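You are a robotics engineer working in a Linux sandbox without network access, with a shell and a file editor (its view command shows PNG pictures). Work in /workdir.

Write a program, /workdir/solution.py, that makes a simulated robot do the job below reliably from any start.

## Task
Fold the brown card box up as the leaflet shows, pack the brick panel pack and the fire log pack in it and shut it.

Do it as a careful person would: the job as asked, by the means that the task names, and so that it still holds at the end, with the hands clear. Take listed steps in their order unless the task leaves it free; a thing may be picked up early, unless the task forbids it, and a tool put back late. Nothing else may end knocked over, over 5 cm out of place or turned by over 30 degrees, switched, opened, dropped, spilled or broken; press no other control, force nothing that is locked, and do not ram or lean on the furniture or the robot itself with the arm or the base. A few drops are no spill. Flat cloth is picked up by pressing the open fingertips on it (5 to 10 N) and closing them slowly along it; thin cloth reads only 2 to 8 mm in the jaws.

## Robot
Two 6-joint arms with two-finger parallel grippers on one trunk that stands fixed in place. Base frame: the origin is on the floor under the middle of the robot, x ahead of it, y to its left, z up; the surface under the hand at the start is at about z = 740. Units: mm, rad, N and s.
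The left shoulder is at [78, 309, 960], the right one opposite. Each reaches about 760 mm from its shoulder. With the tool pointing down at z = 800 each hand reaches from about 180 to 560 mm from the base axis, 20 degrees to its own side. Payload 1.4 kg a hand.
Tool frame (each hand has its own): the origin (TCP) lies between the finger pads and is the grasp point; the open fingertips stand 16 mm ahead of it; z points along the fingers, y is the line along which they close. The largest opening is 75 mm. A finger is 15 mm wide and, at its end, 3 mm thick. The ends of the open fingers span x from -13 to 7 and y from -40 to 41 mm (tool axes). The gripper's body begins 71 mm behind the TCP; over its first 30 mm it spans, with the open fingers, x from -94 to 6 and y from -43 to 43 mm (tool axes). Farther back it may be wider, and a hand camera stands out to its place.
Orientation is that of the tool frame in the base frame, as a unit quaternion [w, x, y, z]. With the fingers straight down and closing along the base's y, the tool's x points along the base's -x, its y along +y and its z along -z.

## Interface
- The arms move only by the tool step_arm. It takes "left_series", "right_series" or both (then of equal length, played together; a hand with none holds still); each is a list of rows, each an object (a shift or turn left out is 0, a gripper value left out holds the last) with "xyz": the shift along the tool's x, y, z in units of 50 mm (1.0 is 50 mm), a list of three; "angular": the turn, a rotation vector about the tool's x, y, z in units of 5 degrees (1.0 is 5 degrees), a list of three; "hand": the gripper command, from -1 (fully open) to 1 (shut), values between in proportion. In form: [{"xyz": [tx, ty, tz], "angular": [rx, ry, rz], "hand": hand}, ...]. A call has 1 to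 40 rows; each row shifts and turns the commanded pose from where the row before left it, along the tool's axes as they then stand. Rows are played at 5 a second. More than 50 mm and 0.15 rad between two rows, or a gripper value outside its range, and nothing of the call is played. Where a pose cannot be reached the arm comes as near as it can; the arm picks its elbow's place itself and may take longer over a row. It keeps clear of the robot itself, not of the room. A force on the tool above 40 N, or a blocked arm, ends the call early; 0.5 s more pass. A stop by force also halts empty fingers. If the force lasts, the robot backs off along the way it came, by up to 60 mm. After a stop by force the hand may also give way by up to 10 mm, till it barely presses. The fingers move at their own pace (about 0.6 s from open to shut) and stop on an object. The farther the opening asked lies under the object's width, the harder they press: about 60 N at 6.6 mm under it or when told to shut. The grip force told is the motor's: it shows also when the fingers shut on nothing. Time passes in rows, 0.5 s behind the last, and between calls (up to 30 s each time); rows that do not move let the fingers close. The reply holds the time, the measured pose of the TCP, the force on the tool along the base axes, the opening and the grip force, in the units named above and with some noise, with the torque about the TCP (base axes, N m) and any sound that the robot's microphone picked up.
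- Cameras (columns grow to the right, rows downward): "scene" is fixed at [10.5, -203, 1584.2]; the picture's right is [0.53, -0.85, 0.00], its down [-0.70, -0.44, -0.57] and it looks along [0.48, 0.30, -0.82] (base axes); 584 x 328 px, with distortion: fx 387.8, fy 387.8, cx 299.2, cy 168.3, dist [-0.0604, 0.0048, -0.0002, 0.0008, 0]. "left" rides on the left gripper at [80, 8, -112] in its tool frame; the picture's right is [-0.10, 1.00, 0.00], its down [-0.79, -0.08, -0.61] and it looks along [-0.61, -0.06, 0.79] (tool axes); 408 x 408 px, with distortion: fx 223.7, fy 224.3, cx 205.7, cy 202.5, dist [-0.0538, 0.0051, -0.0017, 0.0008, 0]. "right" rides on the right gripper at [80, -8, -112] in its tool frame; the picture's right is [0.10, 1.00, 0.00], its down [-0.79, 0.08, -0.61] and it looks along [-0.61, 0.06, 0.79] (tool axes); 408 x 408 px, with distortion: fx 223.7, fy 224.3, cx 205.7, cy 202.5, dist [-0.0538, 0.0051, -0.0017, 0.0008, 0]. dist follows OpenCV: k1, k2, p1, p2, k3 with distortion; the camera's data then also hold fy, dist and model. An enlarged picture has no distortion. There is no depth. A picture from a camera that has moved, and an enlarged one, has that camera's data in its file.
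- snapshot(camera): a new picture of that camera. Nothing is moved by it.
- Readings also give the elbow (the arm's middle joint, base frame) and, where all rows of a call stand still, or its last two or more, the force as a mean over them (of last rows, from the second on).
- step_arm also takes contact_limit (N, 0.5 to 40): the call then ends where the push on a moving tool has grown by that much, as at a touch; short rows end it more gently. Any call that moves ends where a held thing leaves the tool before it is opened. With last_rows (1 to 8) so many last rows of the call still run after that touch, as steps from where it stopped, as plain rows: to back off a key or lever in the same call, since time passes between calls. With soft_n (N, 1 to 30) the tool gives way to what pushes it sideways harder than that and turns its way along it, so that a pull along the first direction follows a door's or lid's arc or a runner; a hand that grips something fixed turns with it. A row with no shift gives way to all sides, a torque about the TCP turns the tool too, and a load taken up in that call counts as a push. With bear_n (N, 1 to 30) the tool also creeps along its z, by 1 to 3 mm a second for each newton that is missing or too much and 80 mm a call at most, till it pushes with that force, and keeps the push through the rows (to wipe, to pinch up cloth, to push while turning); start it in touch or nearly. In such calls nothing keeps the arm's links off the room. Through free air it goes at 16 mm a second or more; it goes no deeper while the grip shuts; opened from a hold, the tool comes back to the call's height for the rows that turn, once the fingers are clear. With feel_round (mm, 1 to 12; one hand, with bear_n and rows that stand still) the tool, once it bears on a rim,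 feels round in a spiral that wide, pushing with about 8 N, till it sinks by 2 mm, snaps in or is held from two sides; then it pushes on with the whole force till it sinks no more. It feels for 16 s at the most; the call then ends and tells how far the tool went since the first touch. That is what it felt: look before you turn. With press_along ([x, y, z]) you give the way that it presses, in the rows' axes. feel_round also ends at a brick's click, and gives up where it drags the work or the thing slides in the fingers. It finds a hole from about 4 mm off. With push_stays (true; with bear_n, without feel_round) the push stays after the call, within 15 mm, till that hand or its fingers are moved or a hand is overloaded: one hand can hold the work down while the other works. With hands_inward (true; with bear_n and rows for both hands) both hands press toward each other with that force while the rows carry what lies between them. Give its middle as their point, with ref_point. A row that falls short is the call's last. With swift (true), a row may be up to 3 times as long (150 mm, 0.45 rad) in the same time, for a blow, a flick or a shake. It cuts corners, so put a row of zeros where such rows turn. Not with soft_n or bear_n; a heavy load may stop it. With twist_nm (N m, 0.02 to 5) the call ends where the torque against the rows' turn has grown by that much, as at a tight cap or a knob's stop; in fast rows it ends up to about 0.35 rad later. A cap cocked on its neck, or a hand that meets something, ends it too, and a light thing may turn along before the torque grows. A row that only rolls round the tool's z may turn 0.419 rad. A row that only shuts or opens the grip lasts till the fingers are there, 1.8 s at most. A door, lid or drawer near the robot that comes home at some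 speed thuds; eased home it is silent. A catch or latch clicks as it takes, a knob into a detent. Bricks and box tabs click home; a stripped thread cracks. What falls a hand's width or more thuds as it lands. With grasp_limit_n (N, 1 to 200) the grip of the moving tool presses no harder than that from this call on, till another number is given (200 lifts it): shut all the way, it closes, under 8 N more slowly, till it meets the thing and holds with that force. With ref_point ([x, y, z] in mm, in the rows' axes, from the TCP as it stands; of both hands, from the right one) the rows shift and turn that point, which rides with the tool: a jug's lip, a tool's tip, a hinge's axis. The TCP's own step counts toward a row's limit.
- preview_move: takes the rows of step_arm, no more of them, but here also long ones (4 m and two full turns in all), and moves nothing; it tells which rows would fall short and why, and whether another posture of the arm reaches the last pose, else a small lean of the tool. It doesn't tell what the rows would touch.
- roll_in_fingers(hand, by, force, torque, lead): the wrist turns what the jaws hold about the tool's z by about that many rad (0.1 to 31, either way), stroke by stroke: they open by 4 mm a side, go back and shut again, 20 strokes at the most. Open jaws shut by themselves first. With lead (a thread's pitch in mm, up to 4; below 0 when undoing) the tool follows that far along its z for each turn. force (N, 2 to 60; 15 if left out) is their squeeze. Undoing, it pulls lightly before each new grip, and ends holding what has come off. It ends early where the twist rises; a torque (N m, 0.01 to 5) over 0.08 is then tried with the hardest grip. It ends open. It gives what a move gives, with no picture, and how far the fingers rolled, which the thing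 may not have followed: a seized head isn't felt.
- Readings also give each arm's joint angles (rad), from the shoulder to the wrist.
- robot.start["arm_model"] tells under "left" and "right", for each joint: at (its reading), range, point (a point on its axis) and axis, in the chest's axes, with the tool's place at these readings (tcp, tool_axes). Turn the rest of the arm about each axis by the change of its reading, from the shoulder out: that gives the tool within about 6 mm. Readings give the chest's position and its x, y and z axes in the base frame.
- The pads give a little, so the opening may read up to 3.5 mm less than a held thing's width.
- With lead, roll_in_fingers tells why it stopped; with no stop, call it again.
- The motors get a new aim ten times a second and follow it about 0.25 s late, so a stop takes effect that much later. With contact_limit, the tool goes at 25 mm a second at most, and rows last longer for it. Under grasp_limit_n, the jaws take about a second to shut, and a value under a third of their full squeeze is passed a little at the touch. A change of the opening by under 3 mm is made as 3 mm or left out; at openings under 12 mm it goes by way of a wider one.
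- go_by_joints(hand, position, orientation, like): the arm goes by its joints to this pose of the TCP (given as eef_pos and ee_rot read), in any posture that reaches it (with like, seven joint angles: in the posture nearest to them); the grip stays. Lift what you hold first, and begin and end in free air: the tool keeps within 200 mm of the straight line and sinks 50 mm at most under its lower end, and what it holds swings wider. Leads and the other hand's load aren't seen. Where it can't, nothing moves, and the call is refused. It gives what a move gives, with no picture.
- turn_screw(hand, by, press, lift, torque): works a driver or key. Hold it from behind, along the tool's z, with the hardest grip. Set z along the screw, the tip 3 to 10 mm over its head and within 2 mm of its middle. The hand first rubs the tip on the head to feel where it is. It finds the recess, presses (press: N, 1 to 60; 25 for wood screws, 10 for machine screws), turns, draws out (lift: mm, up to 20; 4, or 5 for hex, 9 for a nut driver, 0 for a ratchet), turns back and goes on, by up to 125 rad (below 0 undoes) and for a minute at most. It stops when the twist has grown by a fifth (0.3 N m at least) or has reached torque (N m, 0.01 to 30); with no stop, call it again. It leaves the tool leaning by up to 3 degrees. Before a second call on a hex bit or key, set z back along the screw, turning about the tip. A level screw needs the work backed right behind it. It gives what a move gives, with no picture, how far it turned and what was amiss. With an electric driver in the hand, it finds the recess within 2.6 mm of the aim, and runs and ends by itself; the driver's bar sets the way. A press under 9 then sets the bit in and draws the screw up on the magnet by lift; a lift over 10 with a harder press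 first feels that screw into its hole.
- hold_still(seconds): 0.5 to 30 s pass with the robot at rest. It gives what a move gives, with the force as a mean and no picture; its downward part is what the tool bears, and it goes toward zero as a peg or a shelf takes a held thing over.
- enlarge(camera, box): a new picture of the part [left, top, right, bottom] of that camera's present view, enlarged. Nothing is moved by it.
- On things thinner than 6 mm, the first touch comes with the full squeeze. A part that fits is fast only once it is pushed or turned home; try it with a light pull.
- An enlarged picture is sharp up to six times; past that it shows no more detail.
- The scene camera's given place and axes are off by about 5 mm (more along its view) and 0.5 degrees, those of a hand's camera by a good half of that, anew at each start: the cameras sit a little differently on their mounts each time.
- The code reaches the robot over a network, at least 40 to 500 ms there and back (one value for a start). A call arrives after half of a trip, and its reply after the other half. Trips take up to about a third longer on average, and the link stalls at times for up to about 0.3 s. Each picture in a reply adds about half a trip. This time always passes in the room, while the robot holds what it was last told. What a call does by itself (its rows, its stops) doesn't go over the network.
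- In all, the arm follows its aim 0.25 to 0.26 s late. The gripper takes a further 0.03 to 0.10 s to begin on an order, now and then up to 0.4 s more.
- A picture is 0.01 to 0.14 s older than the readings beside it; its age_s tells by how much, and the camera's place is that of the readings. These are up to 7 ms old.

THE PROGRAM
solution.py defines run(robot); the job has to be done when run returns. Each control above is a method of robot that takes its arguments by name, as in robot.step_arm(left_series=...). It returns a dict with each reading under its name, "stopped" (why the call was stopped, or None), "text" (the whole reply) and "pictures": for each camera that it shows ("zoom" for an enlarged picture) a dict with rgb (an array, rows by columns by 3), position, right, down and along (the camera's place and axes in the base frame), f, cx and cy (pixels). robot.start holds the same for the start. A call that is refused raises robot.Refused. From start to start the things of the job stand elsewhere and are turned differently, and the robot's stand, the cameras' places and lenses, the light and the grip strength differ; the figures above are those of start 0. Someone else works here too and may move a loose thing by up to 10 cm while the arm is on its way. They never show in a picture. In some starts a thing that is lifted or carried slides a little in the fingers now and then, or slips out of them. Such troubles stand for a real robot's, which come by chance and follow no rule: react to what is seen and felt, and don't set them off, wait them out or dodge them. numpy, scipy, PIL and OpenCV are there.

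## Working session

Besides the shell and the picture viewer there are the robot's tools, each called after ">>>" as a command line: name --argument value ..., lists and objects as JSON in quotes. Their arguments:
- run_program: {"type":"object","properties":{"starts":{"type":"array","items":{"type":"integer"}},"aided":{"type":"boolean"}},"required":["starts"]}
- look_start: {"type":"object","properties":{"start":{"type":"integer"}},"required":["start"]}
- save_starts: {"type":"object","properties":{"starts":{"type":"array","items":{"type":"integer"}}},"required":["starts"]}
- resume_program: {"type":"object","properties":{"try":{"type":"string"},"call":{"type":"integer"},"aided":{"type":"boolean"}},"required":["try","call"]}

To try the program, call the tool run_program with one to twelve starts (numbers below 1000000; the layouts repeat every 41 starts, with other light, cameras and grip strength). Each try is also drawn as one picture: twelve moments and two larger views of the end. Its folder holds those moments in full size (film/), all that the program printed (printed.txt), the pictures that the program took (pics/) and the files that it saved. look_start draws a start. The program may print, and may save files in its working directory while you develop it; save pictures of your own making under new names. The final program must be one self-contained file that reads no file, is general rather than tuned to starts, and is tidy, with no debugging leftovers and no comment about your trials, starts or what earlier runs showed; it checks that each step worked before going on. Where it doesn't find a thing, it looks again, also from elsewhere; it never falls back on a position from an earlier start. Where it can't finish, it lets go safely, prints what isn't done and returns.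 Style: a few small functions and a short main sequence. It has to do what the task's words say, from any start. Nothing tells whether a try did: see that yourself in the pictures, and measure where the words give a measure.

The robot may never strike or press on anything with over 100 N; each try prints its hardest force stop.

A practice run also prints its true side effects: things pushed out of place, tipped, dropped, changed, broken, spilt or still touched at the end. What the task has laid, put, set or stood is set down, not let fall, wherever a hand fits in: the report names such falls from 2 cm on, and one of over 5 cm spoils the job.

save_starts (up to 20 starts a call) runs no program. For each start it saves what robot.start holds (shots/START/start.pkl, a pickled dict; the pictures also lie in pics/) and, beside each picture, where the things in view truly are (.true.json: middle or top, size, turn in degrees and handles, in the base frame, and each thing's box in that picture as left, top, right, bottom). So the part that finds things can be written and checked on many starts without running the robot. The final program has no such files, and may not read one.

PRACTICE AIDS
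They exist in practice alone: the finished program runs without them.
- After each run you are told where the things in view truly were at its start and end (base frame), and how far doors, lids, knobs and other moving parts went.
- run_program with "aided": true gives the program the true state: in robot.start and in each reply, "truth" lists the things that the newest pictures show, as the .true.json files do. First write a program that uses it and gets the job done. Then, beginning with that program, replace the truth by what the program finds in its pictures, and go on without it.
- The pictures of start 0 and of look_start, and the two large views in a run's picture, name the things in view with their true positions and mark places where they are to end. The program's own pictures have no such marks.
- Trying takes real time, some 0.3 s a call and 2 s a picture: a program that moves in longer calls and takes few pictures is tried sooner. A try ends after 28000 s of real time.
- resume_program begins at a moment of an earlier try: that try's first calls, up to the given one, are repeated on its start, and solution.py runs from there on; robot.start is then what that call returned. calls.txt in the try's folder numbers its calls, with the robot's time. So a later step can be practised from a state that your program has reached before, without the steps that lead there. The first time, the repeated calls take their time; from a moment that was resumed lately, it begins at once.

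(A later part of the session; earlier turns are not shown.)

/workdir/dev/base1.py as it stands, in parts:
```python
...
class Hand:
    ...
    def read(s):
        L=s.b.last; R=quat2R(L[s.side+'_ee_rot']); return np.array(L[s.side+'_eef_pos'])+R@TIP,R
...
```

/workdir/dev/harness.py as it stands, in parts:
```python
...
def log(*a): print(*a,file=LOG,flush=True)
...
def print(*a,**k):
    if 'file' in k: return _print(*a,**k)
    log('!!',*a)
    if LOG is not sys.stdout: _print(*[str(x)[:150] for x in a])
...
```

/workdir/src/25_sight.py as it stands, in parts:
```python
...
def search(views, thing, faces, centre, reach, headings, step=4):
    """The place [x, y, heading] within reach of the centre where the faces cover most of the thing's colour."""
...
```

```bash
cd /workdir; cat sm.sh dev/lifts3.py; ./sm.sh 099 | cut -c1-260; python3 dev/lifts3.py 099 | cut -c1-240
```

```text
#!/bin/bash
# sm.sh run-number: what went wrong, per start
for d in /workdir/runs/$1_start*; do r=$(basename $d); python3 - $d <<'PY'
import sys,re,collections
L=open(sys.argv[1]+'/log.txt').read().split('\n'); n=collections.Counter(); bad=[]
for l in L:
    m=re.match(r' > (.*?) #(\d+)',l)
    if m: n[m.group(1).strip()]+=1; at=m.group(2)
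    if l.startswith('!!') or 'Failed:' in l or 'Error' in l: bad.append(f'#{at} '+l[:110])
    if ' False ' in l: bad.append(f'#{at} '+' '.join(l.split()[:5]))
    if re.match(r'  #\d+',l) and 'click' not in l: bad.append(re.sub(r' \w+=-?\d+','',l)[:230])
rep={k:v for k,v in n.items() if v>{'calibrate':2,'shift':3}.get(k,1)}
end=[l for l in L if l.startswith((' > DONE',' > end'))]
print(sys.argv[1][14:],re.sub(r' (LFE|RFE|LS|RS|LBE|RBE|front|inner)=(8[5-9]|9[0-5])','',end[0]) if end else 'NO END','\n   repeats',rep,*['\n   '+b for b in bad[:8]])
PY
done
import sys,re,glob
for d in sorted(sum([glob.glob(f'runs/{p}*') for p in sys.argv[1:]],[])):
    print(d); cur=[]
    for l in open(d+'/moves.txt').read().split('\n'):
        w=l.split()
        if len(w)>2 and w[2].startswith(('lift<fold','touch_edge<lift<fold')):
            m=re.search(r' ([LR])\[([^\]]*)\] e\[([^\]]*)\]',l); cur.append((w[2],m.group(1),list(map(float,m.group(2).split())),list(map(float,m.group(3).split())),l))
        elif cur:
            k=cur[-1][0]; key='tuck' if 'tuck' in k else cur[0][1]+('W' if 'wing' in k else 'S'); ax,s=(0,-1) if key=='tuck' else (1,1 if key[0]=='R' else -1)
            v0=cur[0][2][ax]-cur[0][3][ax]+7*s; g=lambda l:(re.findall(rf' {key}=(-?\d+)',l)+['0'])[0]
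            print('  ',key.ljust(4),' '.join(f"({(c[2][ax]-v0)*s:.0f},{c[2][2]-cur[0][2][2]:.0f})={g(c[4])}" for c in cur[3:]))
            cur=[]
099_start1  > DONE #1125 box(394,26;93) back=88 LW=88 lid=95 RW=88 top=90 tuck=85 
   repeats {'survey': 2, 'slide_pack fire log pack': 2, 'drag': 2, 'lift right side': 2, 'lift left side': 3, 'fold_side left': 2, 'shift': 4, 'lift right wing': 2, 'fold_wing right': 2, 'lift left wing': 2, 'fold_wing left': 2, 'lift tuck': 2, 'shut_lid': 3} 
   #111 pack v10 fire False 0.00 
   #119 pack v11 fire False 0.16 
   #352 !! the finger slipped off the left side 
   #731 !! the finger slipped off the right wing 
   #825 !! the finger slipped off the left wing 
   #917 !! the finger slipped off the tuck
099_start14  > DONE #1027 box(372,-21;90) back=88 LW=88 lid=95 RW=88 top=90 tuck=85 
   repeats {'drag': 2, 'lift right side': 2, 'lift left side': 2, 'shift': 4, 'lift right wing': 2, 'fold_wing right': 2, 'lift left wing': 2, 'fold_wing left': 2, 'lift tuck': 2, 'fold_tuck': 2} 
   #668 !! the finger slipped off the right wing 
   #759 !! the finger slipped off the left wing 
   #854 !! the finger slipped off the tuck
099_start19 NO END 
   repeats {'survey': 2, 'slide_pack brick panel pack': 2, 'lift right side': 2, 'lift left side': 2, 'shift': 9, 'lift right wing': 3, 'fold_wing right': 3, 'lift left wing': 2, 'fold_wing left': 2, 'lift tuck': 2, 'put_in fire log pack': 2, 'shut_lid': 2} 
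     #648 1260s lift<fold_flap<fold_wing R[199.4 -39. 51.9] e[8.7 53.6 33.5] w40.0 stops so far: 1 | stopped in row 2 (right hand): the arm was blocked; the commanded pose is now the measured one 
   #648 !! a move was stopped: stopped in row 2 (right hand): the arm was blocked; the commanded pose is now the measu 
     #649 1261s <lambda><let_go<attempt L[182.3 41.5 5.8] e[1.3 -0.5 1.8] w0.0 stops so far: 1 
     #650 1263s <lambda><let_go<attempt L[181.7 35.3 8.3] e[0.7 -6.8 4.3] w16.0 stops so far: 1 
     #651 1265s rise<<lambda><let_go L[177.7 36.1 122.4] e[-3.3 -5.9 -7.6] w16.0 stops so far: 1 
     #652 1266s start_afresh<let_go<attempt stops so far: 1 
     #653 1268s <lambda><let_go<attempt R[193.8 -65.3 38.5] e[-6.3 -15.6 -10.6] w40.0 stops so far: 1 
     #654 1269s <lambda><let_go<attempt R[192.3 -67.6 35.9] e[-7.9 -17.9 -13.3] w56.0 stops so far: 1
099_start2  > DONE #1003 box(374,-71;90) back=88 LW=88 lid=96 RW=89 top=92 tuck=84 
   repeats {'lift right side': 2, 'lift left side': 2, 'shift': 5, 'lift right wing': 2, 'fold_wing right': 2, 'lift left wing': 2, 'lift tuck': 2} 
   #665 !! the finger slipped off the right wing
099_start4  > DONE #1041 box(367,-25;90) back=88 LW=90 lid=95 RW=88 top=90 tuck=84 
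   repeats {'drag': 2, 'lift right side': 3, 'fold_side right': 2, 'lift left side': 2, 'fold_side left': 2, 'shift': 4, 'lift right wing': 2, 'fold_wing right': 2, 'lift left wing': 2, 'fold_wing left': 2, 'lift tuck': 2} 
   #263 !! the finger slipped off the right side 
   #370 !! the finger slipped off the left side 
   #712 !! the finger slipped off the right wing 
   #809 !! the finger slipped off the left wing 
   #895 !! the finger slipped off the tuck
099_start6  > end #588 box(388,59;1) LS=1 LW=1 RS=41 
   repeats {'survey': 2, 'slide_pack brick panel pack': 2, 'drag': 7, 'lift right side': 9, 'fold_side right': 6} 
   #107 pack v10 bric False 0.00 
   #117 pack v11 bric False 0.00 
   #297 !! the finger slipped off the right side 
   #346 !! the finger slipped off the right side 
   #411 !! the finger slipped off the right side 
   #472 !! the finger slipped off the right side 
   #521 !! the finger slipped off the right side 
   #575 !! the finger slipped off the right side
runs/099_start1
   RS   (5,0)=0 (6,3)=0 (6,4)=0 (6,5)=1 (6,7)=3 (7,10)=6 (7,11)=8 (8,14)=11 (8,15)=12 (9,18)=15 (9,21)=20 (-5,35)=5
   RS   (5,0)=5 (5,3)=5 (7,13)=16 (8,16)=20 (9,18)=22 (11,22)=27 (12,24)=30 (16,31)=38 (25,37)=54 (10,50)=31
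   LS   (6,1)=0 (6,2)=0 (12,9)=7 (12,11)=9 (13,14)=11 (13,15)=13 (71,37)=0
   LS   (4,1)=0 (6,2)=0 (6,7)=5 (6,10)=8 (6,12)=11 (8,14)=14 (8,17)=16 (11,24)=24 (-3,37)=6
   LS   (5,2)=6 (6,3)=6 (8,14)=19 (10,18)=24 (12,22)=29 (14,25)=33 (17,29)=39 (19,32)=44 (21,34)=47 (39,40)=71 (21,55)=36
   RW   (7,-0)=0 (6,4)=0 (7,7)=4 (7,7)=4 (8,15)=15 (8,15)=15 (8,16)=17 (10,20)=22 (-5,30)=5
   RW   (5,1)=5 (5,4)=5 (6,11)=14 (7,16)=21 (10,22)=30 (10,21)=32 (16,30)=46 (49,36)=100
   LW   (5,1)=0 (5,2)=0 (6,5)=3 (6,6)=4 (7,8)=7 (7,10)=9 (7,11)=11 (8,13)=13 (9,15)=16 (10,19)=22 (-10,31)=10
   LW   (6,0)=9 (6,2)=9 (10,15)=27 (12,18)=32 (13,21)=37 (16,24)=42 (20,28)=51 (36,33)=75
   tuck (3,-0)=0 (3,1)=0 (3,8)=9 (4,10)=12 (5,12)=15 (6,14)=18 (8,19)=25 (-11,34)=7
   tuck (2,-0)=7 (3,2)=7 (5,12)=21 (7,17)=28 (10,22)=36 (14,28)=45 (27,30)=68 (36,32)=79
runs/099_start14
   RS   (5,0)=0 (5,2)=0 (11,13)=11 (12,13)=11 (12,14)=12 (12,14)=13 (13,17)=15 (15,22)=22 (0,39)=4
   RS   (9,1)=4 (10,2)=4 (12,15)=18 (14,21)=25 (16,24)=29 (21,32)=40 (27,38)=50 (11,52)=22
   LS   (4,1)=0 (5,2)=0 (6,6)=3 (6,8)=7 (7,10)=8 (7,12)=11 (9,16)=15 (10,18)=17 (10,20)=20 (13,25)=27 (-2,39)=8
   LS   (6,2)=6 (7,2)=7 (9,14)=20 (11,19)=26 (12,20)=28 (14,24)=32 (16,27)=37 (20,32)=44 (30,37)=58 (14,47)=28
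   RW   (6,-0)=0 (7,8)=7 (8,9)=8 (8,14)=16 (9,16)=20 (10,20)=25 (-5,35)=7
   RW   (6,2)=7 (6,5)=9 (11,20)=29 (15,28)=42 (38,28)=78
   LW   (5,-0)=1 (6,2)=1 (6,4)=2 (6,6)=6 (6,7)=8 (7,10)=12 (7,11)=12 (8,13)=16 (8,14)=17 (10,20)=25 (-3,31)=35
   LW   (19,2)=43 (38,6)=68 (40,10)=72
   tuck (3,0)=0 (3,1)=0 (4,9)=10 (4,10)=12 (5,12)=14 (6,15)=19 (7,19)=25 (-10,34)=7
   tuck (2,1)=7 (3,2)=8 (4,10)=19 (6,14)=25 (8,18)=30 (9,21)=36 (11,23)=39 (19,29)=55 (35,31)=79
runs/099_start19
   RS   (5,1)=0 (6,3)=0 (7,10)=8 (7,10)=9 (8,12)=12 (8,14)=14 (9,16)=16 (12,23)=23 (-5,38)=8
   RS   (6,2)=6 (7,2)=6 (10,16)=21 (12,20)=26 (14,24)=31 (16,28)=37 (22,34)=46 (40,43)=73 (22,57)=36
   LS   (4,-0)=0 (4,2)=0 (5,6)=5 (5,8)=7 (6,9)=8 (6,11)=10 (7,13)=13 (7,16)=16 (9,21)=22 (-4,35)=5
   LS   (5,0)=5 (5,2)=5 (7,11)=16 (8,16)=22 (9,21)=27 (12,24)=31 (14,28)=37 (18,32)=42 (21,34)=48 (40,41)=74 (22,55)=36
   RW   (4,-0)=0 (5,2)=0 (5,6)=6 (6,7)=6 (6,10)=10 (7,11)=11 (7,12)=14 (7,14)=15 (56,49)=9
   RW   (7,2)=8 (8,5)=11 (13,19)=30 (-4,36)=15
   RW   (6,2)=11 (7,3)=11 (16,25)=42 (42,35)=87
   LW   (6,-0)=0 (7,3)=0 (7,6)=4 (7,8)=6 (7,8)=7 (7,10)=10 (8,13)=12 (8,13)=13 (8,14)=15 (8,14)=15 (11,21)=24 (-6,32)=17
   LW   (6,1)=13 (7,4)=14 (13,20)=37 (18,25)=48 (33,30)=72
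   tuck (3,0)=0 (3,2)=0 (3,7)=6 (3,8)=8 (3,10)=10 (4,12)=14 (4,13)=15 (5,16)=19 (7,20)=24 (-11,31)=6
   tuck (2,0)=6 (2,2)=6 (3,9)=16 (4,12)=20 (5,15)=24 (6,18)=28 (8,22)=34 (10,24)=39 (12,26)=42 (35,31)=78
runs/099_start2
   RS   (4,0)=0 (5,3)=0 (5,8)=6 (5,10)=8 (6,11)=9 (6,13)=12 (6,14)=14 (7,17)=17 (9,22)=22 (-10,34)=5
   RS   (5,2)=5 (5,3)=5 (6,14)=18 (9,19)=23 (9,22)=27 (13,28)=36 (16,32)=42 (22,37)=51 (4,50)=22
   LS   (4,1)=0 (5,3)=0 (5,4)=0 (5,5)=1 (6,7)=3 (6,8)=5 (7,12)=10 (7,14)=11 (8,15)=12 (8,17)=15 (9,18)=16 (11,25)=24 (-6,35)=7
   LS   (5,1)=6 (6,4)=6 (7,11)=14 (8,15)=19 (9,18)=21 (10,19)=24 (11,22)=26 (14,26)=32 (16,30)=38 (19,34)=43 (25,38)=53 (10,51)=33
   RW   (5,0)=0 (7,3)=1 (7,4)=2 (8,5)=3 (8,6)=5 (9,8)=7 (9,9)=7 (10,10)=9 (11,13)=14 (11,14)=14 (11,16)=16 (13,20)=23 (-2,28)=18
   RW   (10,1)=13 (11,6)=18 (16,18)=35 (20,22)=42 (20,24)=46 (26,26)=54 (43,31)=80
   LW   (6,-0)=1 (6,4)=1 (6,9)=8 (7,10)=8 (7,10)=9 (7,11)=10 (8,12)=13 (8,16)=17 (9,16)=18 (9,18)=21 (-8,36)=8
   LW   (5,1)=8 (5,6)=11 (9,19)=28 (13,25)=38 (32,36)=73 (14,50)=38
   tuck (4,0)=0 (5,3)=0 (5,6)=3 (5,7)=5 (5,11)=10 (5,11)=10 (5,13)=12 (6,13)=14 (6,14)=14 (7,16)=18 (8,22)=26 (-6,34)=8
   tuck (4,1)=8 (4,3)=8 (6,12)=21 (8,18)=29 (12,24)=39 (15,28)=47 (32,33)=73 (16,48)=36
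runs/099_start4
   RS   (4,1)=0 (5,3)=0 (9,8)=6 (11,11)=9 (11,13)=11 (12,15)=13 (13,17)=16 (14,20)=20 (81,52)=4
   RS   (4,1)=4 (5,2)=4 (6,10)=13 (6,13)=17 (7,15)=19 (8,16)=21 (9,19)=24 (11,23)=30 (-6,37)=10
   RS   (4,1)=8 (4,2)=8 (7,15)=23 (10,22)=31 (14,26)=36 (17,30)=43 (24,35)=55 (35,39)=69 (16,52)=33
   LS   (4,1)=0 (4,2)=0 (4,5)=4 (4,8)=7 (5,10)=9 (5,12)=11 (6,15)=14 (7,18)=18 (9,24)=25 (-5,36)=7
   LS   (4,0)=6 (5,2)=6 (7,13)=20 (9,17)=25 (10,20)=28 (12,24)=33 (14,27)=38 (15,28)=39 (19,33)=46 (40,37)=74
   RW   (5,1)=0 (4,3)=0 (6,6)=4 (6,7)=5 (6,8)=8 (7,13)=13 (7,13)=13 (7,13)=13 (8,14)=14 (8,14)=15 (10,20)=22 (-6,29)=16
   RW   (6,0)=12 (7,3)=13 (16,24)=45 (42,38)=86
   LW   (5,0)=0 (5,2)=0 (6,5)=4 (6,7)=6 (6,8)=8 (7,9)=8 (8,10)=9 (8,13)=14 (10,17)=20 (12,20)=25 (-4,33)=7
   LW   (6,1)=7 (7,3)=7 (10,16)=25 (11,18)=28 (12,21)=32 (16,25)=40 (17,26)=44 (28,29)=63 (41,29)=80
   tuck (2,-0)=0 (3,1)=0 (3,9)=12 (4,11)=14 (4,14)=18 (6,18)=25 (-12,32)=7
   tuck (2,1)=7 (2,2)=7 (4,12)=23 (6,16)=29 (8,20)=35 (11,24)=40 (14,27)=47 (31,31)=74 (36,32)=80
runs/099_start6
   RS   (4,1)=0 (5,2)=0 (5,8)=8 (5,9)=8 (6,10)=10 (6,11)=10 (7,13)=12 (7,14)=14 (8,17)=17 (9,21)=22 (-6,33)=6
   RS   (5,1)=6 (6,1)=6 (7,11)=17 (8,14)=20 (10,18)=25 (11,21)=29 (14,27)=36 (19,32)=44 (29,37)=60 (43,40)=76
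   RS   (6,1)=12 (8,7)=18 (35,26)=64
   RS   (5,1)=12 (6,2)=12 (27,23)=56 (10,37)=37
   RS   (9,1)=24 (33,6)=57 (41,16)=68
   RS   (5,1)=12 (6,2)=13 (26,21)=52 (11,32)=42
   RS   (12,1)=30 (34,6)=58 (41,17)=68
   RS   (5,1)=13 (8,8)=20 (45,28)=80
   RS   (7,1)=12 (7,2)=13 (34,26)=62
```

```bash
cd /workdir; sed -n '/checkpoint 1 /,$p' runs/099_start6/log.txt | grep -E '^ >|^!!|box v|checkpoint' | cut -c1-170
```

```text
== checkpoint 1 call 260 527s
 > lift right side #281 box(378,-6;2) RS=6
 > lift right side #297 box(378,-5;2) RS=76
 > fold_side right #297 box(378,-5;2) RS=76
!! the finger slipped off the right side
   box v20 0.90 d[3.5 3.9 0.5] RS=35/39
 > drag  #322 box(385,-1;0) RS=13
   box v21 0.90 d[4.  4.  0.2] RS=13/13
 > lift right side #346 box(385,-1;0) RS=64
 > fold_side right #346 box(385,-1;0) RS=64
!! the finger slipped off the right side
   box v22 0.90 d[ 3.1  5.  -0.2] RS=37/38
 > drag  #372 box(386,4;-1) RS=12
   box v23 0.90 d[3.5 5.  1. ] RS=12/12
 > lift right side #399 box(386,4;0) RS=37
 > lift right side #411 box(386,4;0) RS=68
 > fold_side right #411 box(386,4;0) RS=68
!! the finger slipped off the right side
   box v24 0.90 d[3.5 4.  0.5] RS=33/34
 > drag  #434 box(386,1;0) RS=13
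   box v25 0.89 d[3.5 5.5 0.5] RS=13/13
 > lift right side #459 box(386,2;0) RS=42
 > lift right side #472 box(386,2;0) RS=68
 > fold_side right #472 box(386,2;0) RS=68
!! the finger slipped off the right side
   box v26 0.90 d[3.5 5.5 0.5] RS=33/34
 > drag  #498 box(387,-1;-1) RS=13
   box v27 0.90 d[4. 6. 1.] RS=12/13
 > lift right side #521 box(387,0;-1) RS=80
 > fold_side right #521 box(387,0;-1) RS=80
!! the finger slipped off the right side
   box v28 0.90 d[3.6 4.9 0.2] RS=38/40
 > drag  #550 box(386,0;-1) RS=13
   box v29 0.90 d[3.5 4.  0.5] RS=13/13
 > lift right side #575 box(386,0;-1) RS=62
 > fold_side right #575 box(386,0;-1) RS=62
!! the finger slipped off the right side
   box v30 0.90 d[4.1 4.4 0.5] RS=39/41
 > end #588 box(388,59;1) LS=1 LW=1 RS=41
```

```bash
cd /workdir; sed -n '/checkpoint 14 /,$p' runs/099_start19/log.txt | grep -E '^ >|^!!|box v|pack v|checkpoint|Error|stopped$' | sed -E 's/ (LFE|RFE|LS|RS|LBE|RBE|front|inner|top)=(8[0-9]|9[0-5])//g' | cut -c1-170; tail -5 runs/099_start19/log.txt | cut -c1-200; cat runs/099_start19/printed.txt | tail
```

```text
== checkpoint 14 call 817 1576s
 > shift  #831 box(365,26;90) LW=92 RBE=97 RW=83
   box v37 0.89 d[ 2.  -3.5  0.8] tuck=5/0
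 > lift tuck #862 box(365,26;90) LW=91 RBE=97 RW=83 tuck=6
 > lift tuck #882 box(365,26;90) LW=91 RBE=97 RW=83 tuck=78
 > fold_tuck  #882 box(365,26;90) LW=91 RBE=97 RW=83 tuck=78
!! the finger slipped off the tuck
   box v38 0.89 d[ 1.5 -3.   0.5] tuck=41/38
== checkpoint 15 call 895 1707s
   pack v39 bric True 0.86 [ 284. -279. -120.] d[8. 2. 0.]
 > put_in brick panel pack #917 box(365,23;90) LW=91 RBE=97 RW=83 tuck=38
   box v40 0.82 d[ 2.  -3.   0.5] 
   pack v41 bric True 0.83 [338.  24. -90.] d[2.  2.5 0.5]
== checkpoint 16 call 932 1771s
   pack v42 fire True 0.77 [ 291. -376.   10.] d[10.2 -0.5 -1. ]
 > put_in fire log pack #951 box(365,23;90) LW=91 RBE=97 RW=83 tuck=38
   box v43 0.83 d[ 1.9 -4.   1. ] 
   pack v44 fire False 0.00 [ 301.2 -376.5    9. ]
 > survey  #978 box(365,23;90) LW=91 RBE=97 RW=83 tuck=38
   pack v45 fire True 0.76 [ 294. -376.    7.] d[10.8  2.   2.5]
   pack v46 fire True 0.80 [ 294. -376.    7.] d[9.2 0.  0.4]
 > put_in fire log pack #1000 box(365,23;90) LW=91 RBE=97 RW=83 tuck=38
   box v47 0.74 d[ 1.9 -4.   1. ] 
   pack v48 fire True 0.65 [394.  24.  90.] d[4.5 3.2 1.2]
== checkpoint 17 call 1015 1920s
 > raise_lid  #1034 box(365,23;90) LW=91 RBE=97 RW=83 tuck=38
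   box v49 0.74 d[ 3.  -2.5  0.5] back=26/26
== checkpoint 18 call 1040 1977s
 > shut_lid  #1069 box(366,-70;90) back=49 LW=91 lid=20 RBE=97 RW=82 tuck=38
   box v50 0.81 d[ 6.1 -3.4 -1. ] back=56/49 lid=10/19
 > shift  #1085 box(366,-70;90) back=48 LW=91 lid=19 RBE=97 RW=82 tuck=38
   box v51 0.81 d[ 6. -4.  0.] back=56/48 lid=10/19
 > shift  #1102 box(366,-70;90) back=48 LW=91 lid=19 RBE=97 RW=82 tuck=38
   box v52 0.82 d[ 5.5 -5.   0.2] back=56/48 lid=10/19
 > shift  #1119 box(366,-70;90) back=48 LW=91 lid=19 RBE=97 RW=82 tuck=38
   box v53 0.82 d[ 4.5 -5.   0.2] back=56/48 lid=10/19
 > shift  #1141 box(369,28;90) back=46 LW=91 lid=19 RBE=97 RW=82 tuck=38
   box v54 0.71 d[ 1.5 -3.   0. ] back=47/46 lid=15/19
 > shut_lid  #1180 box(370,-53;90) back=53 LW=91 lid=22 RBE=97 RW=80 tuck=30
   box v55 0.81 d[10.6 -2.8 -1. ] back=56/53 lid=14/21
 > shift  #1195 box(367,19;90) back=47 LW=91 lid=20 RBE=97 RW=80 tuck=30
   box v56 0.76 d[ 0.  -2.5 -1. ] back=52/47 lid=8/20
stopped
  #1197 2302s rise<post<overview R[-2.2 -77.2 92.7] e[-2.2 -0.7 -2.3] w36.4 stops so far: 1
  #1198 2305s travel<post<overview R[-134.4 55.2 289.8] e[3.6 -6.8 4.8] w75.0 stops so far: 1
  #1199 2307s wait<overview<look stops so far: 1
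   box v56 0.76 d[ 0.  -2.5 -1. ] back=52/47 lid=8/20
stopped
a move was stopped: stopped in row 2 (right hand): the arm was blocked; the commanded pose is now the measured one
the finger slipped off the right wing
the finger slipped off the left wing
the finger slipped off the tuck
```

```bash
cd /workdir; cat sl.sh mv.sh; grep -E 'shut_lid' runs/099_start19/moves.txt | sed -E 's/ (LFE|RFE|LS|RS|front|inner|top)=(8[0-9]|9[0-5])//g; s/stops so far: [0-9]+//' | cut -c1-200 | head -34
```

```text
#!/bin/bash
# sl.sh run...: shut_lid, one line a run: hand u,z / box y / lid / tuck
for r in "$@"; do d=$(ls -d runs/$r runs/${r}_* 2>/dev/null | head -1); python3 - $d <<'PY'
import sys,re
L=[l for l in open(sys.argv[1]+'/moves.txt') if re.search(r's (shut_lid|steady<shut)',l)]
g=lambda l,k:(re.findall(rf' {k}=(-?\d+)',l)+['0'])[0]
y0=int(re.search(r'box\(\d+,(-?\d+)',L[0])[1])
print(sys.argv[1][5:],'wings',g(L[0],'LW'),g(L[0],'RW'),'|',*[f"{int(g(l,'lid'))+int(g(l,'back'))-90}/{g(l,'tuck')}@{int(re.search(r'box.[0-9]+,(-?[0-9]+)',l)[1])-y0}" for l in L[3:]])
PY
done
#!/bin/bash
# mv.sh run pattern [keep-regex]: calls, with only the angles that match
d=$(ls -d /workdir/runs/$1 /workdir/runs/$1_* 2>/dev/null | head -1)
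grep -E "$2" $d/moves.txt | python3 -c "
import sys,re
keep=sys.argv[1]
for l in sys.stdin:
    l=re.sub(r' (\w+)=-?\d+',lambda m:m.group(0) if re.fullmatch(keep,m.group(1)) else '',l.rstrip()); l=re.sub(r' \d+s ([a-z_]+)\S*',r' \1',l,count=1); print(l[:200])" "${3:-.*}"
#1042 1983s go<steady<shut_lid R[-59.4 0.3 62.5] e[-0.5 0.3 -0.5] w0.0 box(365,23;90) back=26 LBE=94 LW=91 RBE=97 RW=83 tuck=38 
#1043 1985s steady<shut_lid<attempt R[-61. 2.1 54.7] e[-2.1 2.1 -2.4] w0.0 box(365,23;90) back=26 LBE=94 LW=91 RBE=97 RW=83 tuck=38 
#1044 1988s travel<go<shut_lid L[289.3 0.7 134.6] e[-0.7 0.7 -0.4] w69.0 box(365,23;90) back=26 LBE=94 LW=91 RBE=97 RW=83 tuck=38 
#1045 1991s go<shut_lid<attempt L[288.9 0.1 33.3] e[-1.1 0.1 1.3] w69.0 box(365,23;90) back=26 LBE=94 LW=91 RBE=97 RW=83 tuck=38 
#1046 1992s settle<go<shut_lid L[289.5 0.4 31.7] e[-0.5 0.4 -0.3] w69.0 box(365,23;90) back=26 LBE=94 LW=91 RBE=97 RW=83 tuck=38 
#1047 1995s shut_lid<attempt<shut L[225. -1.3 57.] e[-0.6 -1.3 0.] w69.0 box(365,23;90) back=26 LBE=94 LW=91 lid=2 RBE=97 RW=83 tuck=39 
#1048 1999s shut_lid<attempt<shut L[151.8 -1.6 94.9] e[-2.8 -1.6 2.] w68.9 box(365,23;90) back=60 LBE=94 LW=91 lid=8 RBE=97 RW=83 tuck=38 
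#1049 2002s shut_lid<attempt<shut L[82.3 2. 93.3] e[-3. 2. 1.8] w68.9 box(365,23;90) back=91 LBE=94 LW=91 lid=11 RBE=97 RW=83 tuck=38 
#1050 2004s shut_lid<attempt<shut L[65.9 5.4 80.5] e[2.9 5.4 -3.1] w68.7 box(365,23;90 tilt1) back=91 LBE=94 LW=91 lid=31 RBE=97 RW=83 tuck=38 
#1051 2005s shut_lid<attempt<shut L[58.5 5.6 74.6] e[5.6 5.6 -0.4] w68.7 box(365,23;90) back=91 LBE=95 LW=91 lid=40 RBE=97 RW=83 tuck=38 
#1052 2007s shut_lid<attempt<shut L[57.4 6.1 73.9] e[11.3 6.1 6.9] w68.7 box(365,23;90) back=91 LBE=102 LW=91 lid=40 RBE=102 RW=82 tuck=38 
#1053 2009s shut_lid<attempt<shut R[-57. -3.3 65.3] e[2. -3.3 3.3] w0.0 box(365,0;90) back=91 LBE=101 LW=91 lid=38 RBE=101 RW=82 tuck=38 
#1054 2012s shut_lid<attempt<shut R[-107.4 -4.2 140.5] e[0.6 -4.2 2.5] w0.0 box(365,0;90) back=91 LBE=100 LW=91 lid=38 RBE=100 RW=82 tuck=38 
#1055 2013s shut_lid<attempt<shut L[41.7 3.3 63.2] e[-1.2 3.3 1.3] w69.0 box(366,-6;90) back=91 LBE=100 LW=91 lid=37 RBE=100 RW=82 tuck=38 
#1056 2015s shut_lid<attempt<shut R[-77.2 -1.9 134.9] e[2. -1.9 2.5] w0.0 box(366,-6;90) back=91 LBE=100 LW=91 lid=37 RBE=100 RW=82 tuck=38 
#1057 2016s settle<shut_lid<attempt R[-78.6 -0.7 132.3] e[0.6 -0.7 -0.] w0.0 box(366,-6;90) back=91 LBE=100 LW=91 lid=37 RBE=100 RW=82 tuck=38 
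#1058 2020s shut_lid<attempt<shut L[42.3 2. 63.2] e[-1.1 2. 0.5] w69.0 R[-62.5 -1.4 100.8] e[-0. -1.4 1.5] w0.0 box(366,-6;90) back=91 LBE=100 LW=91 lid=36 RBE=100 RW=82 tuck=38 
#1059 2021s shut_lid<attempt<shut L[42.2 2. 63.2] e[-1.1 2. 0.5] w69.0 R[-54.9 -0.5 92.3] e[1.9 -0.5 1.8] w0.0 box(366,-7;90) back=91 LBE=100 LW=91 lid=36 RBE=100 RW=82 tuck=38 
#1060 2023s shut_lid<attempt<shut L[37.7 1.4 64.4] e[-5.7 1.4 1.7] w69.0 R[-44.8 -1.3 89.7] e[5.8 -1.3 4.] w0.0 box(366,-58;90) back=65 LBE=94 LW=91 lid=21 RBE=97 RW=82 tuck=38 
#1061 2024s shut_lid<attempt<shut L[35.2 3.6 63.6] e[-7.8 3.6 1.4] w69.0 R[-30.9 -3.1 91.8] e[12.5 -3.1 11.1] w0.0 box(366,-61;90) back=65 LBE=94 LW=91 lid=21 RBE=97 RW=82 tuck=38 
#1062 2026s shut_lid<attempt<shut L[31.3 1.1 59.] e[-9.7 1.1 1.5] w69.0 R[-34. -4. 79.7] e[13.7 -4. 14.3] w0.0 box(366,-67;90) back=64 LBE=94 LW=91 lid=21 RBE=97 RW=82 tuck=38 
#1063 2028s shut_lid<attempt<shut L[42.3 3.9 46.] e[3.2 3.9 -7.6] w69.0 box(366,-67;90) back=60 LBE=94 LW=91 lid=21 RBE=97 RW=82 tuck=38 
#1064 2031s shut_lid<attempt<shut R[-100.1 -0.9 70.7] e[-0.1 -0.9 0.7] w0.0 box(366,-67;90) back=60 LBE=94 LW=91 lid=21 RBE=97 RW=82 tuck=38 
#1067 2038s shut_lid<attempt<shut L[41.4 4. 37.1] e[6.5 4. -7.9] w69.0 box(366,-67;90) back=65 LBE=94 LW=91 lid=21 RBE=97 RW=82 tuck=38 
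#1068 2044s shut_lid<attempt<shut L[44.3 7.6 32.7] e[9.4 7.6 -12.3] w69.0 box(366,-67;90) back=64 LBE=94 LW=91 lid=21 RBE=97 RW=82 tuck=38 
#1069 2050s shut_lid<attempt<shut L[80.1 2.5 155.4] e[0.1 2.5 -4.6] w69.0 box(366,-70;90) back=49 LBE=94 LW=91 lid=20 RBE=97 RW=82 tuck=38 
#1149 2196s go<steady<shut_lid R[-61.5 6.6 55.8] e[-2.6 6.6 -7.3] w0.0 box(369,28;90) back=46 LBE=94 LW=91 lid=19 RBE=97 RW=82 tuck=38 
#1154 2204s steady<shut_lid<attempt R[-61.9 2.6 54.5] e[-3. 2.6 -2.6] w0.0 box(369,28;90) back=46 LBE=94 LW=91 lid=19 RBE=97 RW=82 tuck=38 
#1155 2207s travel<go<shut_lid L[289. 1.1 134.5] e[-1. 1.1 -0.5] w68.9 box(369,28;90) back=46 LBE=94 LW=91 lid=19 RBE=97 RW=82 tuck=38 
#1156 2209s go<shut_lid<attempt L[290. -0.5 32.9] e[0. -0.5 0.9] w68.9 box(369,28;90) back=46 LBE=94 LW=91 lid=19 RBE=97 RW=82 tuck=38 
#1157 2212s shut_lid<attempt<shut L[223.6 2. 56.5] e[-2. 2. -0.5] w68.9 box(369,28;90) back=46 LBE=94 LW=91 lid=19 RBE=97 RW=82 tuck=38 
#1158 2216s shut_lid<attempt<shut L[149.9 2. 93.3] e[-4.7 2. 0.4] w68.9 box(369,28;90) back=54 LBE=94 LW=91 lid=19 RBE=97 RW=82 tuck=38 
#1159 2219s shut_lid<attempt<shut L[81.1 1.9 92.6] e[-4.2 1.9 1.1] w68.9 box(369,28;90) back=84 LBE=94 LW=91 lid=25 RBE=97 RW=82 tuck=38 
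#1160 2221s shut_lid<attempt<shut L[60.3 1.8 84.7] e[-2.7 1.8 1.1] w68.9 box(369,28;90) back=91 LBE=94 LW=91 lid=34 RBE=97 RW=82 tuck=38 
```

```bash
cd /workdir; sed -n '/checkpoint 17 /,$p' runs/099_start1/log.txt | grep -E '^ >|^!!|box v|pack v|checkpoint|Error|stopped$' | sed -E 's/ (LFE|RFE|LS|RS|front|inner|top)=(8[0-9]|9[0-5])//g' | cut -c1-170;  grep -E 'shut_lid' runs/099_start1/moves.txt | sed -E 's/ (LFE|RFE|LS|RS|front|inner|top)=(8[0-9]|9[0-5])//g; s/stops so far: [0-9]+//' | cut -c1-200 | head -32
```

```text
== checkpoint 17 call 994 1842s
 > raise_lid  #1011 box(376,23;91) LBE=96 LW=92 RBE=97 RW=84 tuck=39
   box v47 0.72 d[ 1.5  4.  -1. ] back=26/27
== checkpoint 18 call 1017 1895s
 > shut_lid  #1047 box(378,25;90) back=55 LBE=90 LW=91 lid=54 RBE=89 RW=88 tuck=36
   box v48 0.80 d[0.  4.5 0.2] back=55/52 lid=44/51
 > shut_lid  #1080 box(387,28;95) back=56 LBE=90 LW=89 lid=55 RBE=89 RW=88 tuck=36
   box v49 0.79 d[-3.6  5.8 -0.8] back=52/52 lid=46/52
 > shut_lid  #1120 box(394,26;93) back=88 LBE=90 LW=88 lid=95 RBE=90 RW=88 tuck=85
   box v50 0.89 d[ 2.7  4.9 -0.2] back=86/88 lid=91/95
== checkpoint 19 call 1125 2138s
 > DONE #1125 box(394,26;93) back=88 LBE=90 LW=88 lid=95 RBE=90 RW=88 tuck=85
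#1019 1901s go<steady<shut_lid R[-58.9 0.2 62.] e[-0. 0.2 -1.1] w1.2 box(376,23;91) back=27 LBE=96 LW=92 RBE=97 RW=84 tuck=39 
#1020 1903s steady<shut_lid<attempt R[-62.9 3.1 52.2] e[-4. 3. -4.9] w0.0 box(376,23;91) back=27 LBE=96 LW=92 RBE=97 RW=84 tuck=39 
#1021 1906s travel<go<shut_lid L[288.9 -0.2 136.1] e[-1.1 -0.2 1.1] w69.0 box(376,23;91) back=27 LBE=96 LW=92 RBE=97 RW=84 tuck=39 
#1022 1908s go<shut_lid<attempt L[290. -1.1 33.4] e[-0. -1.1 1.4] w69.0 box(376,23;91) back=27 LBE=96 LW=92 RBE=97 RW=84 tuck=39 
#1023 1910s settle<go<shut_lid L[289.7 -1.1 31.8] e[-0.3 -1.1 -0.2] w69.0 box(376,23;91) back=27 LBE=96 LW=92 RBE=97 RW=84 tuck=39 
#1024 1913s shut_lid<attempt<shut L[225.6 -1.1 58.1] e[-0. -1.1 1.1] w69.0 box(376,23;91) back=27 LBE=96 LW=92 lid=2 RBE=97 RW=84 tuck=39 
#1025 1916s shut_lid<attempt<shut L[153.5 0.1 93.3] e[-1.1 0.1 0.3] w69.0 box(376,23;91) back=60 LBE=96 LW=92 lid=8 RBE=97 RW=84 tuck=39 
#1026 1919s shut_lid<attempt<shut L[83.7 1.9 93.4] e[-1.7 1.9 2.] w69.0 box(376,23;91) back=91 LBE=96 LW=92 lid=12 RBE=97 RW=84 tuck=39 
#1027 1921s shut_lid<attempt<shut L[66.6 3.4 81.8] e[3.6 3.4 -1.8] w69.0 box(376,23;91 tilt1) back=91 LBE=96 LW=92 lid=31 RBE=97 RW=84 tuck=39 
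#1028 1922s shut_lid<attempt<shut L[57.9 3.5 72.9] e[5.1 3.5 -2.] w69.0 box(376,23;91) back=91 LBE=96 LW=92 lid=45 RBE=97 RW=86 tuck=39 
#1029 1924s shut_lid<attempt<shut L[51.3 3.9 64.2] e[5.2 3.9 -2.7] w69.0 box(376,23;91) back=91 LBE=96 LW=92 lid=56 RBE=97 RW=87 tuck=39 
#1030 1926s shut_lid<attempt<shut R[-58.5 -1.6 62.6] e[0.5 -1.6 0.6] w0.0 box(376,20;90) back=91 LBE=96 LW=92 lid=56 RBE=97 RW=87 tuck=39 
#1031 1929s shut_lid<attempt<shut R[-109. -1.6 138.1] e[-1. -1.6 0.1] w0.0 box(376,20;90) back=91 LBE=96 LW=92 lid=56 RBE=97 RW=87 tuck=39 
#1032 1930s shut_lid<attempt<shut L[46. 2.8 60.1] e[3.2 2.8 -1.8] w69.0 box(376,19;90) back=91 LBE=96 LW=92 lid=60 RBE=97 RW=87 tuck=39 
#1033 1932s shut_lid<attempt<shut R[-80.5 -0.1 130.7] e[-1.3 -0.1 -1.6] w0.0 box(376,18;90) back=91 LBE=96 LW=92 lid=60 RBE=97 RW=87 tuck=39 
#1034 1933s settle<shut_lid<attempt R[-80. 0.1 131.4] e[-0.8 0.1 -0.9] w0.0 box(376,18;90) back=91 LBE=96 LW=92 lid=60 RBE=97 RW=87 tuck=39 
#1035 1934s settle<shut_lid<attempt R[-78.8 -0.2 132.4] e[0.4 -0.2 0.1] w0.0 box(376,18;90) back=91 LBE=96 LW=92 lid=60 RBE=97 RW=87 tuck=39 
#1036 1938s shut_lid<attempt<shut L[45.1 3.2 61.4] e[1.8 3.2 -1.4] w69.0 R[-63.2 -0.8 100.2] e[-0.7 -0.8 1.] w0.0 box(376,20;90) back=87 LBE=96 LW=92 lid=66 RBE=97 RW=87 tuck=47 
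#1037 1939s shut_lid<attempt<shut L[44.9 3.1 60.8] e[1.5 3.1 -1.9] w69.0 R[-57.5 -1.3 90.5] e[-0.6 -1.3 -0.1] w0.0 box(376,26;90) back=86 LBE=96 LW=92 lid=71 RBE=96 RW=87 tuck=52 
#1038 1941s shut_lid<attempt<shut L[44. 2.8 61.8] e[0.7 2.8 -1.] w69.0 R[-51.4 -1.2 88.2] e[-0.8 -1.2 2.6] w0.0 box(376,27;90) back=86 LBE=94 LW=92 lid=71 RBE=94 RW=87 tuck=62 
#1039 1942s shut_lid<attempt<shut L[45.1 1.8 60.9] e[2.1 1.8 -1.3] w69.0 R[-44.7 -2.2 83.6] e[-1.3 -2.3 2.8] w0.0 box(377,28;90) back=85 LBE=89 LW=92 lid=72 RBE=89 RW=87 tuck=79 
#1040 1944s shut_lid<attempt<shut L[44.1 1.1 59.7] e[3. 1.1 2.3] w68.6 R[-45.5 -1.6 75.6] e[2.3 -1.6 10.2] w0.0 box(377,28;90) back=86 LBE=89 LW=91 lid=75 RBE=89 RW=88 tuck=80 
#1041 1946s shut_lid<attempt<shut L[45.9 1.2 61.3] e[6.8 1.2 7.8] w68.6 box(377,28;90) back=86 LBE=89 LW=91 lid=75 RBE=89 RW=88 tuck=80 
#1042 1949s shut_lid<attempt<shut R[-101.5 -1.8 69.3] e[-1.5 -1.8 -0.7] w0.0 box(377,29;90) back=90 LBE=90 LW=91 lid=80 RBE=90 RW=88 tuck=45 
#1045 1956s shut_lid<attempt<shut L[37.5 1.2 48.7] e[2.6 1.2 3.7] w69.0 box(378,25;90) back=90 LBE=90 LW=91 lid=86 RBE=90 RW=88 tuck=33 
#1046 1962s shut_lid<attempt<shut L[38. 1.2 48.1] e[3.1 1.2 3.1] w69.0 box(378,25;90) back=90 LBE=90 LW=91 lid=86 RBE=90 RW=88 tuck=28 
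#1047 1968s shut_lid<attempt<shut L[79.8 1.3 157.5] e[-0.2 1.3 -2.5] w69.0 box(378,25;90) back=55 LBE=90 LW=91 lid=54 RBE=89 RW=88 tuck=36 
#1054 1980s go<steady<shut_lid R[-58.1 -0.2 64.3] e[0.9 -0.2 1.2] w8.2 box(378,25;90) back=52 LBE=90 LW=91 lid=51 RBE=89 RW=88 tuck=36 
#1056 1983s steady<shut_lid<attempt R[-62.8 3.4 50.7] e[-3.9 3.4 -6.3] w0.8 box(378,25;90) back=52 LBE=90 LW=91 lid=51 RBE=89 RW=88 tuck=36 
#1057 1987s travel<go<shut_lid L[291.7 -1.4 133.6] e[1.7 -1.4 -1.4] w69.0 box(378,25;90) back=52 LBE=90 LW=91 lid=51 RBE=89 RW=88 tuck=36 
#1058 1989s go<shut_lid<attempt L[290.9 -0.7 32.1] e[0.9 -0.7 0.1] w69.0 box(378,25;90) back=52 LBE=90 LW=91 lid=51 RBE=89 RW=88 tuck=36 
#1059 1992s shut_lid<attempt<shut L[224.6 0.6 55.8] e[-1. 0.6 -1.2] w69.0 box(378,25;90) back=52 LBE=90 LW=91 lid=51 RBE=89 RW=88 tuck=36 
```

```bash
cd /workdir; cat > dev/wings.py <<'E'
import sys,re,glob
for d in sorted(sum([glob.glob(f'runs/{p}*') for p in sys.argv[1:]],[])):
    L=open(d+'/moves.txt').read().split('\n'); G=open(d+'/log.txt').read()
    out=d[5:].ljust(12)
    for k in ('RW','LW','tuck'):
        v=[int(x) for l in L if re.search(r's \S*fold_(wing|tuck)|s \S*fold_flap',l) for x in re.findall(rf' {k}=(-?\d+)',l)]
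        s=[l for l in L if 'shut_lid' in l]
        out+=f" {k} max {max(v,default=0)} at-lid {(re.findall(rf' {k}=(-?[0-9]+)',s[0])+['-'])[0] if s else '-'} seen {re.findall(rf'{k}=(-?[0-9]+/-?[0-9]+)',G)[-1:]} |"
    print(out,'shut',G.count('> shut_lid'))
E
python3 dev/wings.py 073 074 083 090 099; ./mv.sh 099_start19 'fold_wing|fold_flap' 'RW' | sed -n '30,75p' | cut -c1-150
```

```text
073_start10  RW max 155 at-lid 91 seen ['91/92'] | LW max 159 at-lid 94 seen ['92/95'] | tuck max 105 at-lid 58 seen ['57/58'] | shut 1
073_start17  RW max 151 at-lid 90 seen ['90/90'] | LW max 162 at-lid 97 seen ['91/97'] | tuck max 105 at-lid 58 seen ['56/58'] | shut 1
073_start4   RW max 0 at-lid - seen [] | LW max 0 at-lid - seen [] | tuck max 0 at-lid - seen [] | shut 0
073_start5   RW max 161 at-lid 90 seen ['94/96'] | LW max 152 at-lid 90 seen ['85/90'] | tuck max 95 at-lid 53 seen ['53/53'] | shut 1
073_start7   RW max 154 at-lid 90 seen ['90/91'] | LW max 155 at-lid 92 seen ['89/92'] | tuck max 94 at-lid 53 seen ['52/53'] | shut 1
073_start9   RW max 152 at-lid 90 seen ['92/90'] | LW max 153 at-lid 91 seen ['91/91'] | tuck max 96 at-lid 54 seen ['54/54'] | shut 1
074_start0   RW max 156 at-lid 88 seen ['90/92'] | LW max 152 at-lid 90 seen ['84/90'] | tuck max 105 at-lid 58 seen ['59/58'] | shut 1
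074_start11  RW max 0 at-lid - seen [] | LW max 0 at-lid - seen [] | tuck max 0 at-lid - seen [] | shut 0
074_start12  RW max 0 at-lid - seen [] | LW max 0 at-lid - seen [] | tuck max 0 at-lid - seen [] | shut 0
074_start13  RW max 150 at-lid 89 seen ['87/89'] | LW max 145 at-lid 85 seen ['79/85'] | tuck max 99 at-lid 55 seen ['57/55'] | shut 1
074_start4   RW max 152 at-lid 90 seen ['89/90'] | LW max 159 at-lid 94 seen ['91/94'] | tuck max 99 at-lid 55 seen ['55/55'] | shut 1
074_start8   RW max 151 at-lid 89 seen ['83/89'] | LW max 157 at-lid 93 seen ['89/93'] | tuck max 107 at-lid 59 seen ['57/59'] | shut 1
083_start11  RW max 158 at-lid 93 seen ['97/93'] | LW max 150 at-lid 89 seen ['88/89'] | tuck max 107 at-lid 50 seen ['45/47'] | shut 1
083_start12  RW max 153 at-lid 89 seen ['90/91'] | LW max 162 at-lid 96 seen ['89/96'] | tuck max 100 at-lid 56 seen ['56/56'] | shut 1
083_start14  RW max 153 at-lid 90 seen ['89/90'] | LW max 158 at-lid 94 seen ['92/94'] | tuck max 100 at-lid 56 seen ['55/56'] | shut 1
083_start15  RW max 154 at-lid 89 seen ['92/91'] | LW max 158 at-lid 94 seen ['87/94'] | tuck max 95 at-lid 53 seen ['55/53'] | shut 1
083_start16  RW max 152 at-lid 88 seen ['89/90'] | LW max 149 at-lid 88 seen ['81/88'] | tuck max 98 at-lid 55 seen ['56/55'] | shut 1
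083_start4   RW max 154 at-lid 88 seen ['91/91'] | LW max 155 at-lid 92 seen ['89/92'] | tuck max 100 at-lid 56 seen ['55/56'] | shut 1
090_start1   RW max 15 at-lid - seen ['4/0'] | LW max 1 at-lid - seen [] | tuck max 0 at-lid - seen [] | shut 0
090_start18  RW max 153 at-lid 89 seen ['90/91'] | LW max 156 at-lid 93 seen ['90/93'] | tuck max 100 at-lid 56 seen ['56/56'] | shut 1
090_start19  RW max 158 at-lid 88 seen ['90/94'] | LW max 152 at-lid 90 seen ['87/91'] | tuck max 100 at-lid 53 seen ['52/56'] | shut 1
090_start2   RW max 153 at-lid 89 seen ['88/91'] | LW max 157 at-lid 93 seen ['89/93'] | tuck max 107 at-lid 59 seen ['61/59'] | shut 1
090_start3   RW max 150 at-lid 89 seen ['86/89'] | LW max 153 at-lid 91 seen ['85/91'] | tuck max 102 at-lid 56 seen ['55/56'] | shut 1
090_start6   RW max 155 at-lid 91 seen ['91/92'] | LW max 157 at-lid 93 seen ['89/93'] | tuck max 100 at-lid 56 seen ['55/56'] | shut 1
099_start1   RW max 150 at-lid 84 seen ['87/89'] | LW max 155 at-lid 92 seen ['85/92'] | tuck max 79 at-lid 39 seen ['40/38'] | shut 3
099_start14  RW max 154 at-lid 86 seen ['89/91'] | LW max 150 at-lid 89 seen ['84/89'] | tuck max 93 at-lid 52 seen ['49/52'] | shut 1
099_start19  RW max 152 at-lid 83 seen ['84/90'] | LW max 154 at-lid 91 seen ['88/92'] | tuck max 78 at-lid 38 seen ['41/38'] | shut 2
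099_start2   RW max 153 at-lid 89 seen ['89/91'] | LW max 150 at-lid 89 seen ['86/89'] | tuck max 98 at-lid 55 seen ['54/54'] | shut 1
099_start4   RW max 159 at-lid 83 seen ['92/94'] | LW max 152 at-lid 90 seen ['88/90'] | tuck max 80 at-lid 40 seen ['40/40'] | shut 1
099_start6   RW max 0 at-lid - seen [] | LW max 0 at-lid - seen [] | tuck max 0 at-lid - seen [] | shut 0
#276 settle R[1.8 -137.6 10.5] e[1.8 0.7 1.2] w0.0 box(382,71;3)
#277 settle R[-2.8 -138.7 8.] e[-2.8 -0.4 -1.4] w0.0 box(382,71;3)
#278 swing R[0.2 -48.6 24.] e[0.2 -10.1 4.8] w0.0 box(382,71;3)
#279 insist R[-1.2 -47.2 22.7] e[-1.2 -8.8 3.5] w0.0 box(382,71;3)
#280 wait box(382,71;3)
#281 swing R[1.1 -88. 33.1] e[1.1 -0.5 -0.8] w0.0 box(382,71;3)
#282 rise R[2.9 -88.4 86.2] e[2.9 -0.9 1.2] w0.0 box(382,71;3)
#303 touch_edge L[7.7 113.7 2.8] e[2.3 -0.5 -0.1] w39.8 box(382,71;3)
#304 touch_edge L[6.7 107. 3.2] e[1.2 -0.2 0.4] w40.0 box(382,71;3)
#305 touch_edge L[7.1 105. 2.8] e[1.6 -2.2 0.] w40.5 box(382,71;3)
#306 touch_edge L[7.1 103.7 2.5] e[1.7 -3.4 -0.3] w40.7 box(382,71;3)
#307 lift L[7.7 103. 4.4] e[2.3 -4.1 1.7] w40.7 box(382,71;3)
#308 lift L[10. 102. 9.] e[4.5 -4.6 -0.8] w40.7 box(382,71;3)
#309 lift L[9.8 102. 10.8] e[4.3 -4.3 -1.3] w40.7 box(382,71;2)
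#310 lift L[9.4 101.4 11.9] e[3.9 -4.5 -2.] w40.7 box(382,70;2)
#311 lift L[10.1 101.1 14.2] e[4.6 -4.6 -0.7] w40.7 box(382,70;2)
#312 lift L[10.2 100.3 16.2] e[4.7 -4.8 -0.9] w40.7 box(382,70;2)
#313 lift L[10.2 99.9 18.7] e[4.7 -4.5 -0.4] w40.7 box(382,70;2)
#314 lift L[10.3 98.2 23.6] e[4.8 -5.5 2.2] w40.7 box(382,70;2)
#315 lift L[12.2 111.6 37.6] e[1.9 -4.6 2.] w39.8 box(383,70;2)
#321 touch_edge L[6.3 115.5 2.6] e[0.8 1.3 -0.2] w39.8 box(383,70;2)
#322 touch_edge L[5.4 104.6 3.1] e[-0. -2.5 0.5] w40.0 box(383,70;2)
#323 touch_edge L[5.7 103.6 3.1] e[0.3 -3.5 0.5] w40.3 box(383,70;2)
#324 touch_edge L[5.9 102.5 3.1] e[0.4 -4.7 0.5] w40.5 box(383,70;2)
#325 lift L[6.1 102.4 4.2] e[0.6 -4.8 1.6] w40.5 box(383,70;2)
#326 lift L[7.5 100.6 14.] e[2. -6.1 4.3] w40.5 box(383,70;2)
#327 lift L[7.8 99.2 19.1] e[2.3 -5.9 2.2] w40.5 box(383,69;2)
#328 lift L[7.2 97.8 23.2] e[1.7 -5.6 1.4] w40.5 box(383,69;2)
#329 lift L[8. 95. 26.8] e[2.5 -6.6 1.] w40.5 box(383,69;2)
#330 lift L[7.7 92.9 30.8] e[2.2 -6.8 1.7] w40.5 box(383,69;2)
#331 lift L[6.9 89.5 34.3] e[1.5 -7.7 1.5] w40.5 box(383,69;2)
#332 lift L[7.8 86.4 36.7] e[2.3 -8.3 0.7] w40.3 box(383,69;2)
#333 lift L[8.3 67.5 43.6] e[2.8 -25.2 5.4] w40.0 box(383,69;2)
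#334 lift L[10.6 85.2 57.7] e[2.3 -0.3 2.2] w39.8 box(383,69;2)
#335 rise L[10.5 85.5 75.6] e[2.2 -0. 0.6] w39.8 box(383,69;2)
#336 travel L[2.1 139.9 76.9] e[2.1 1.6 1.9] w0.0 box(383,69;2)
#337 go L[-0.5 139.8 8.8] e[-0.5 1.5 -0.6] w0.0 box(383,69;2)
#338 settle L[-0.2 138. 9.2] e[-0.2 -0.3 -0.2] w0.0 box(383,69;2)
#339 swing L[-1.3 49.5 24.7] e[-1.3 11.1 5.5] w0.0 box(383,69;2)
#340 insist L[-1.8 48.5 22.7] e[-1.8 10. 3.4] w0.0 box(383,69;2)
#341 wait box(383,69;2)
#342 swing L[1.2 89.2 33.4] e[1.2 1.6 -0.4] w0.0 box(383,69;2)
#343 rise L[0.2 89.1 86.1] e[0.3 1.6 1.1] w0.0 box(383,69;2)
#625 go L[187.6 38.4 15.7] e[2.6 -1.6 3.5] w0.0 box(310,77;-1)
#630 hold L[174.5 43.2 -4.3] e[-10.5 3.2 -9.4] w0.0 box(310,77;-1)
#637 touch_edge R[191.3 -102.9 3.2] e[0.7 -0.4 -1.] w39.9 box(310,77;-1)
```

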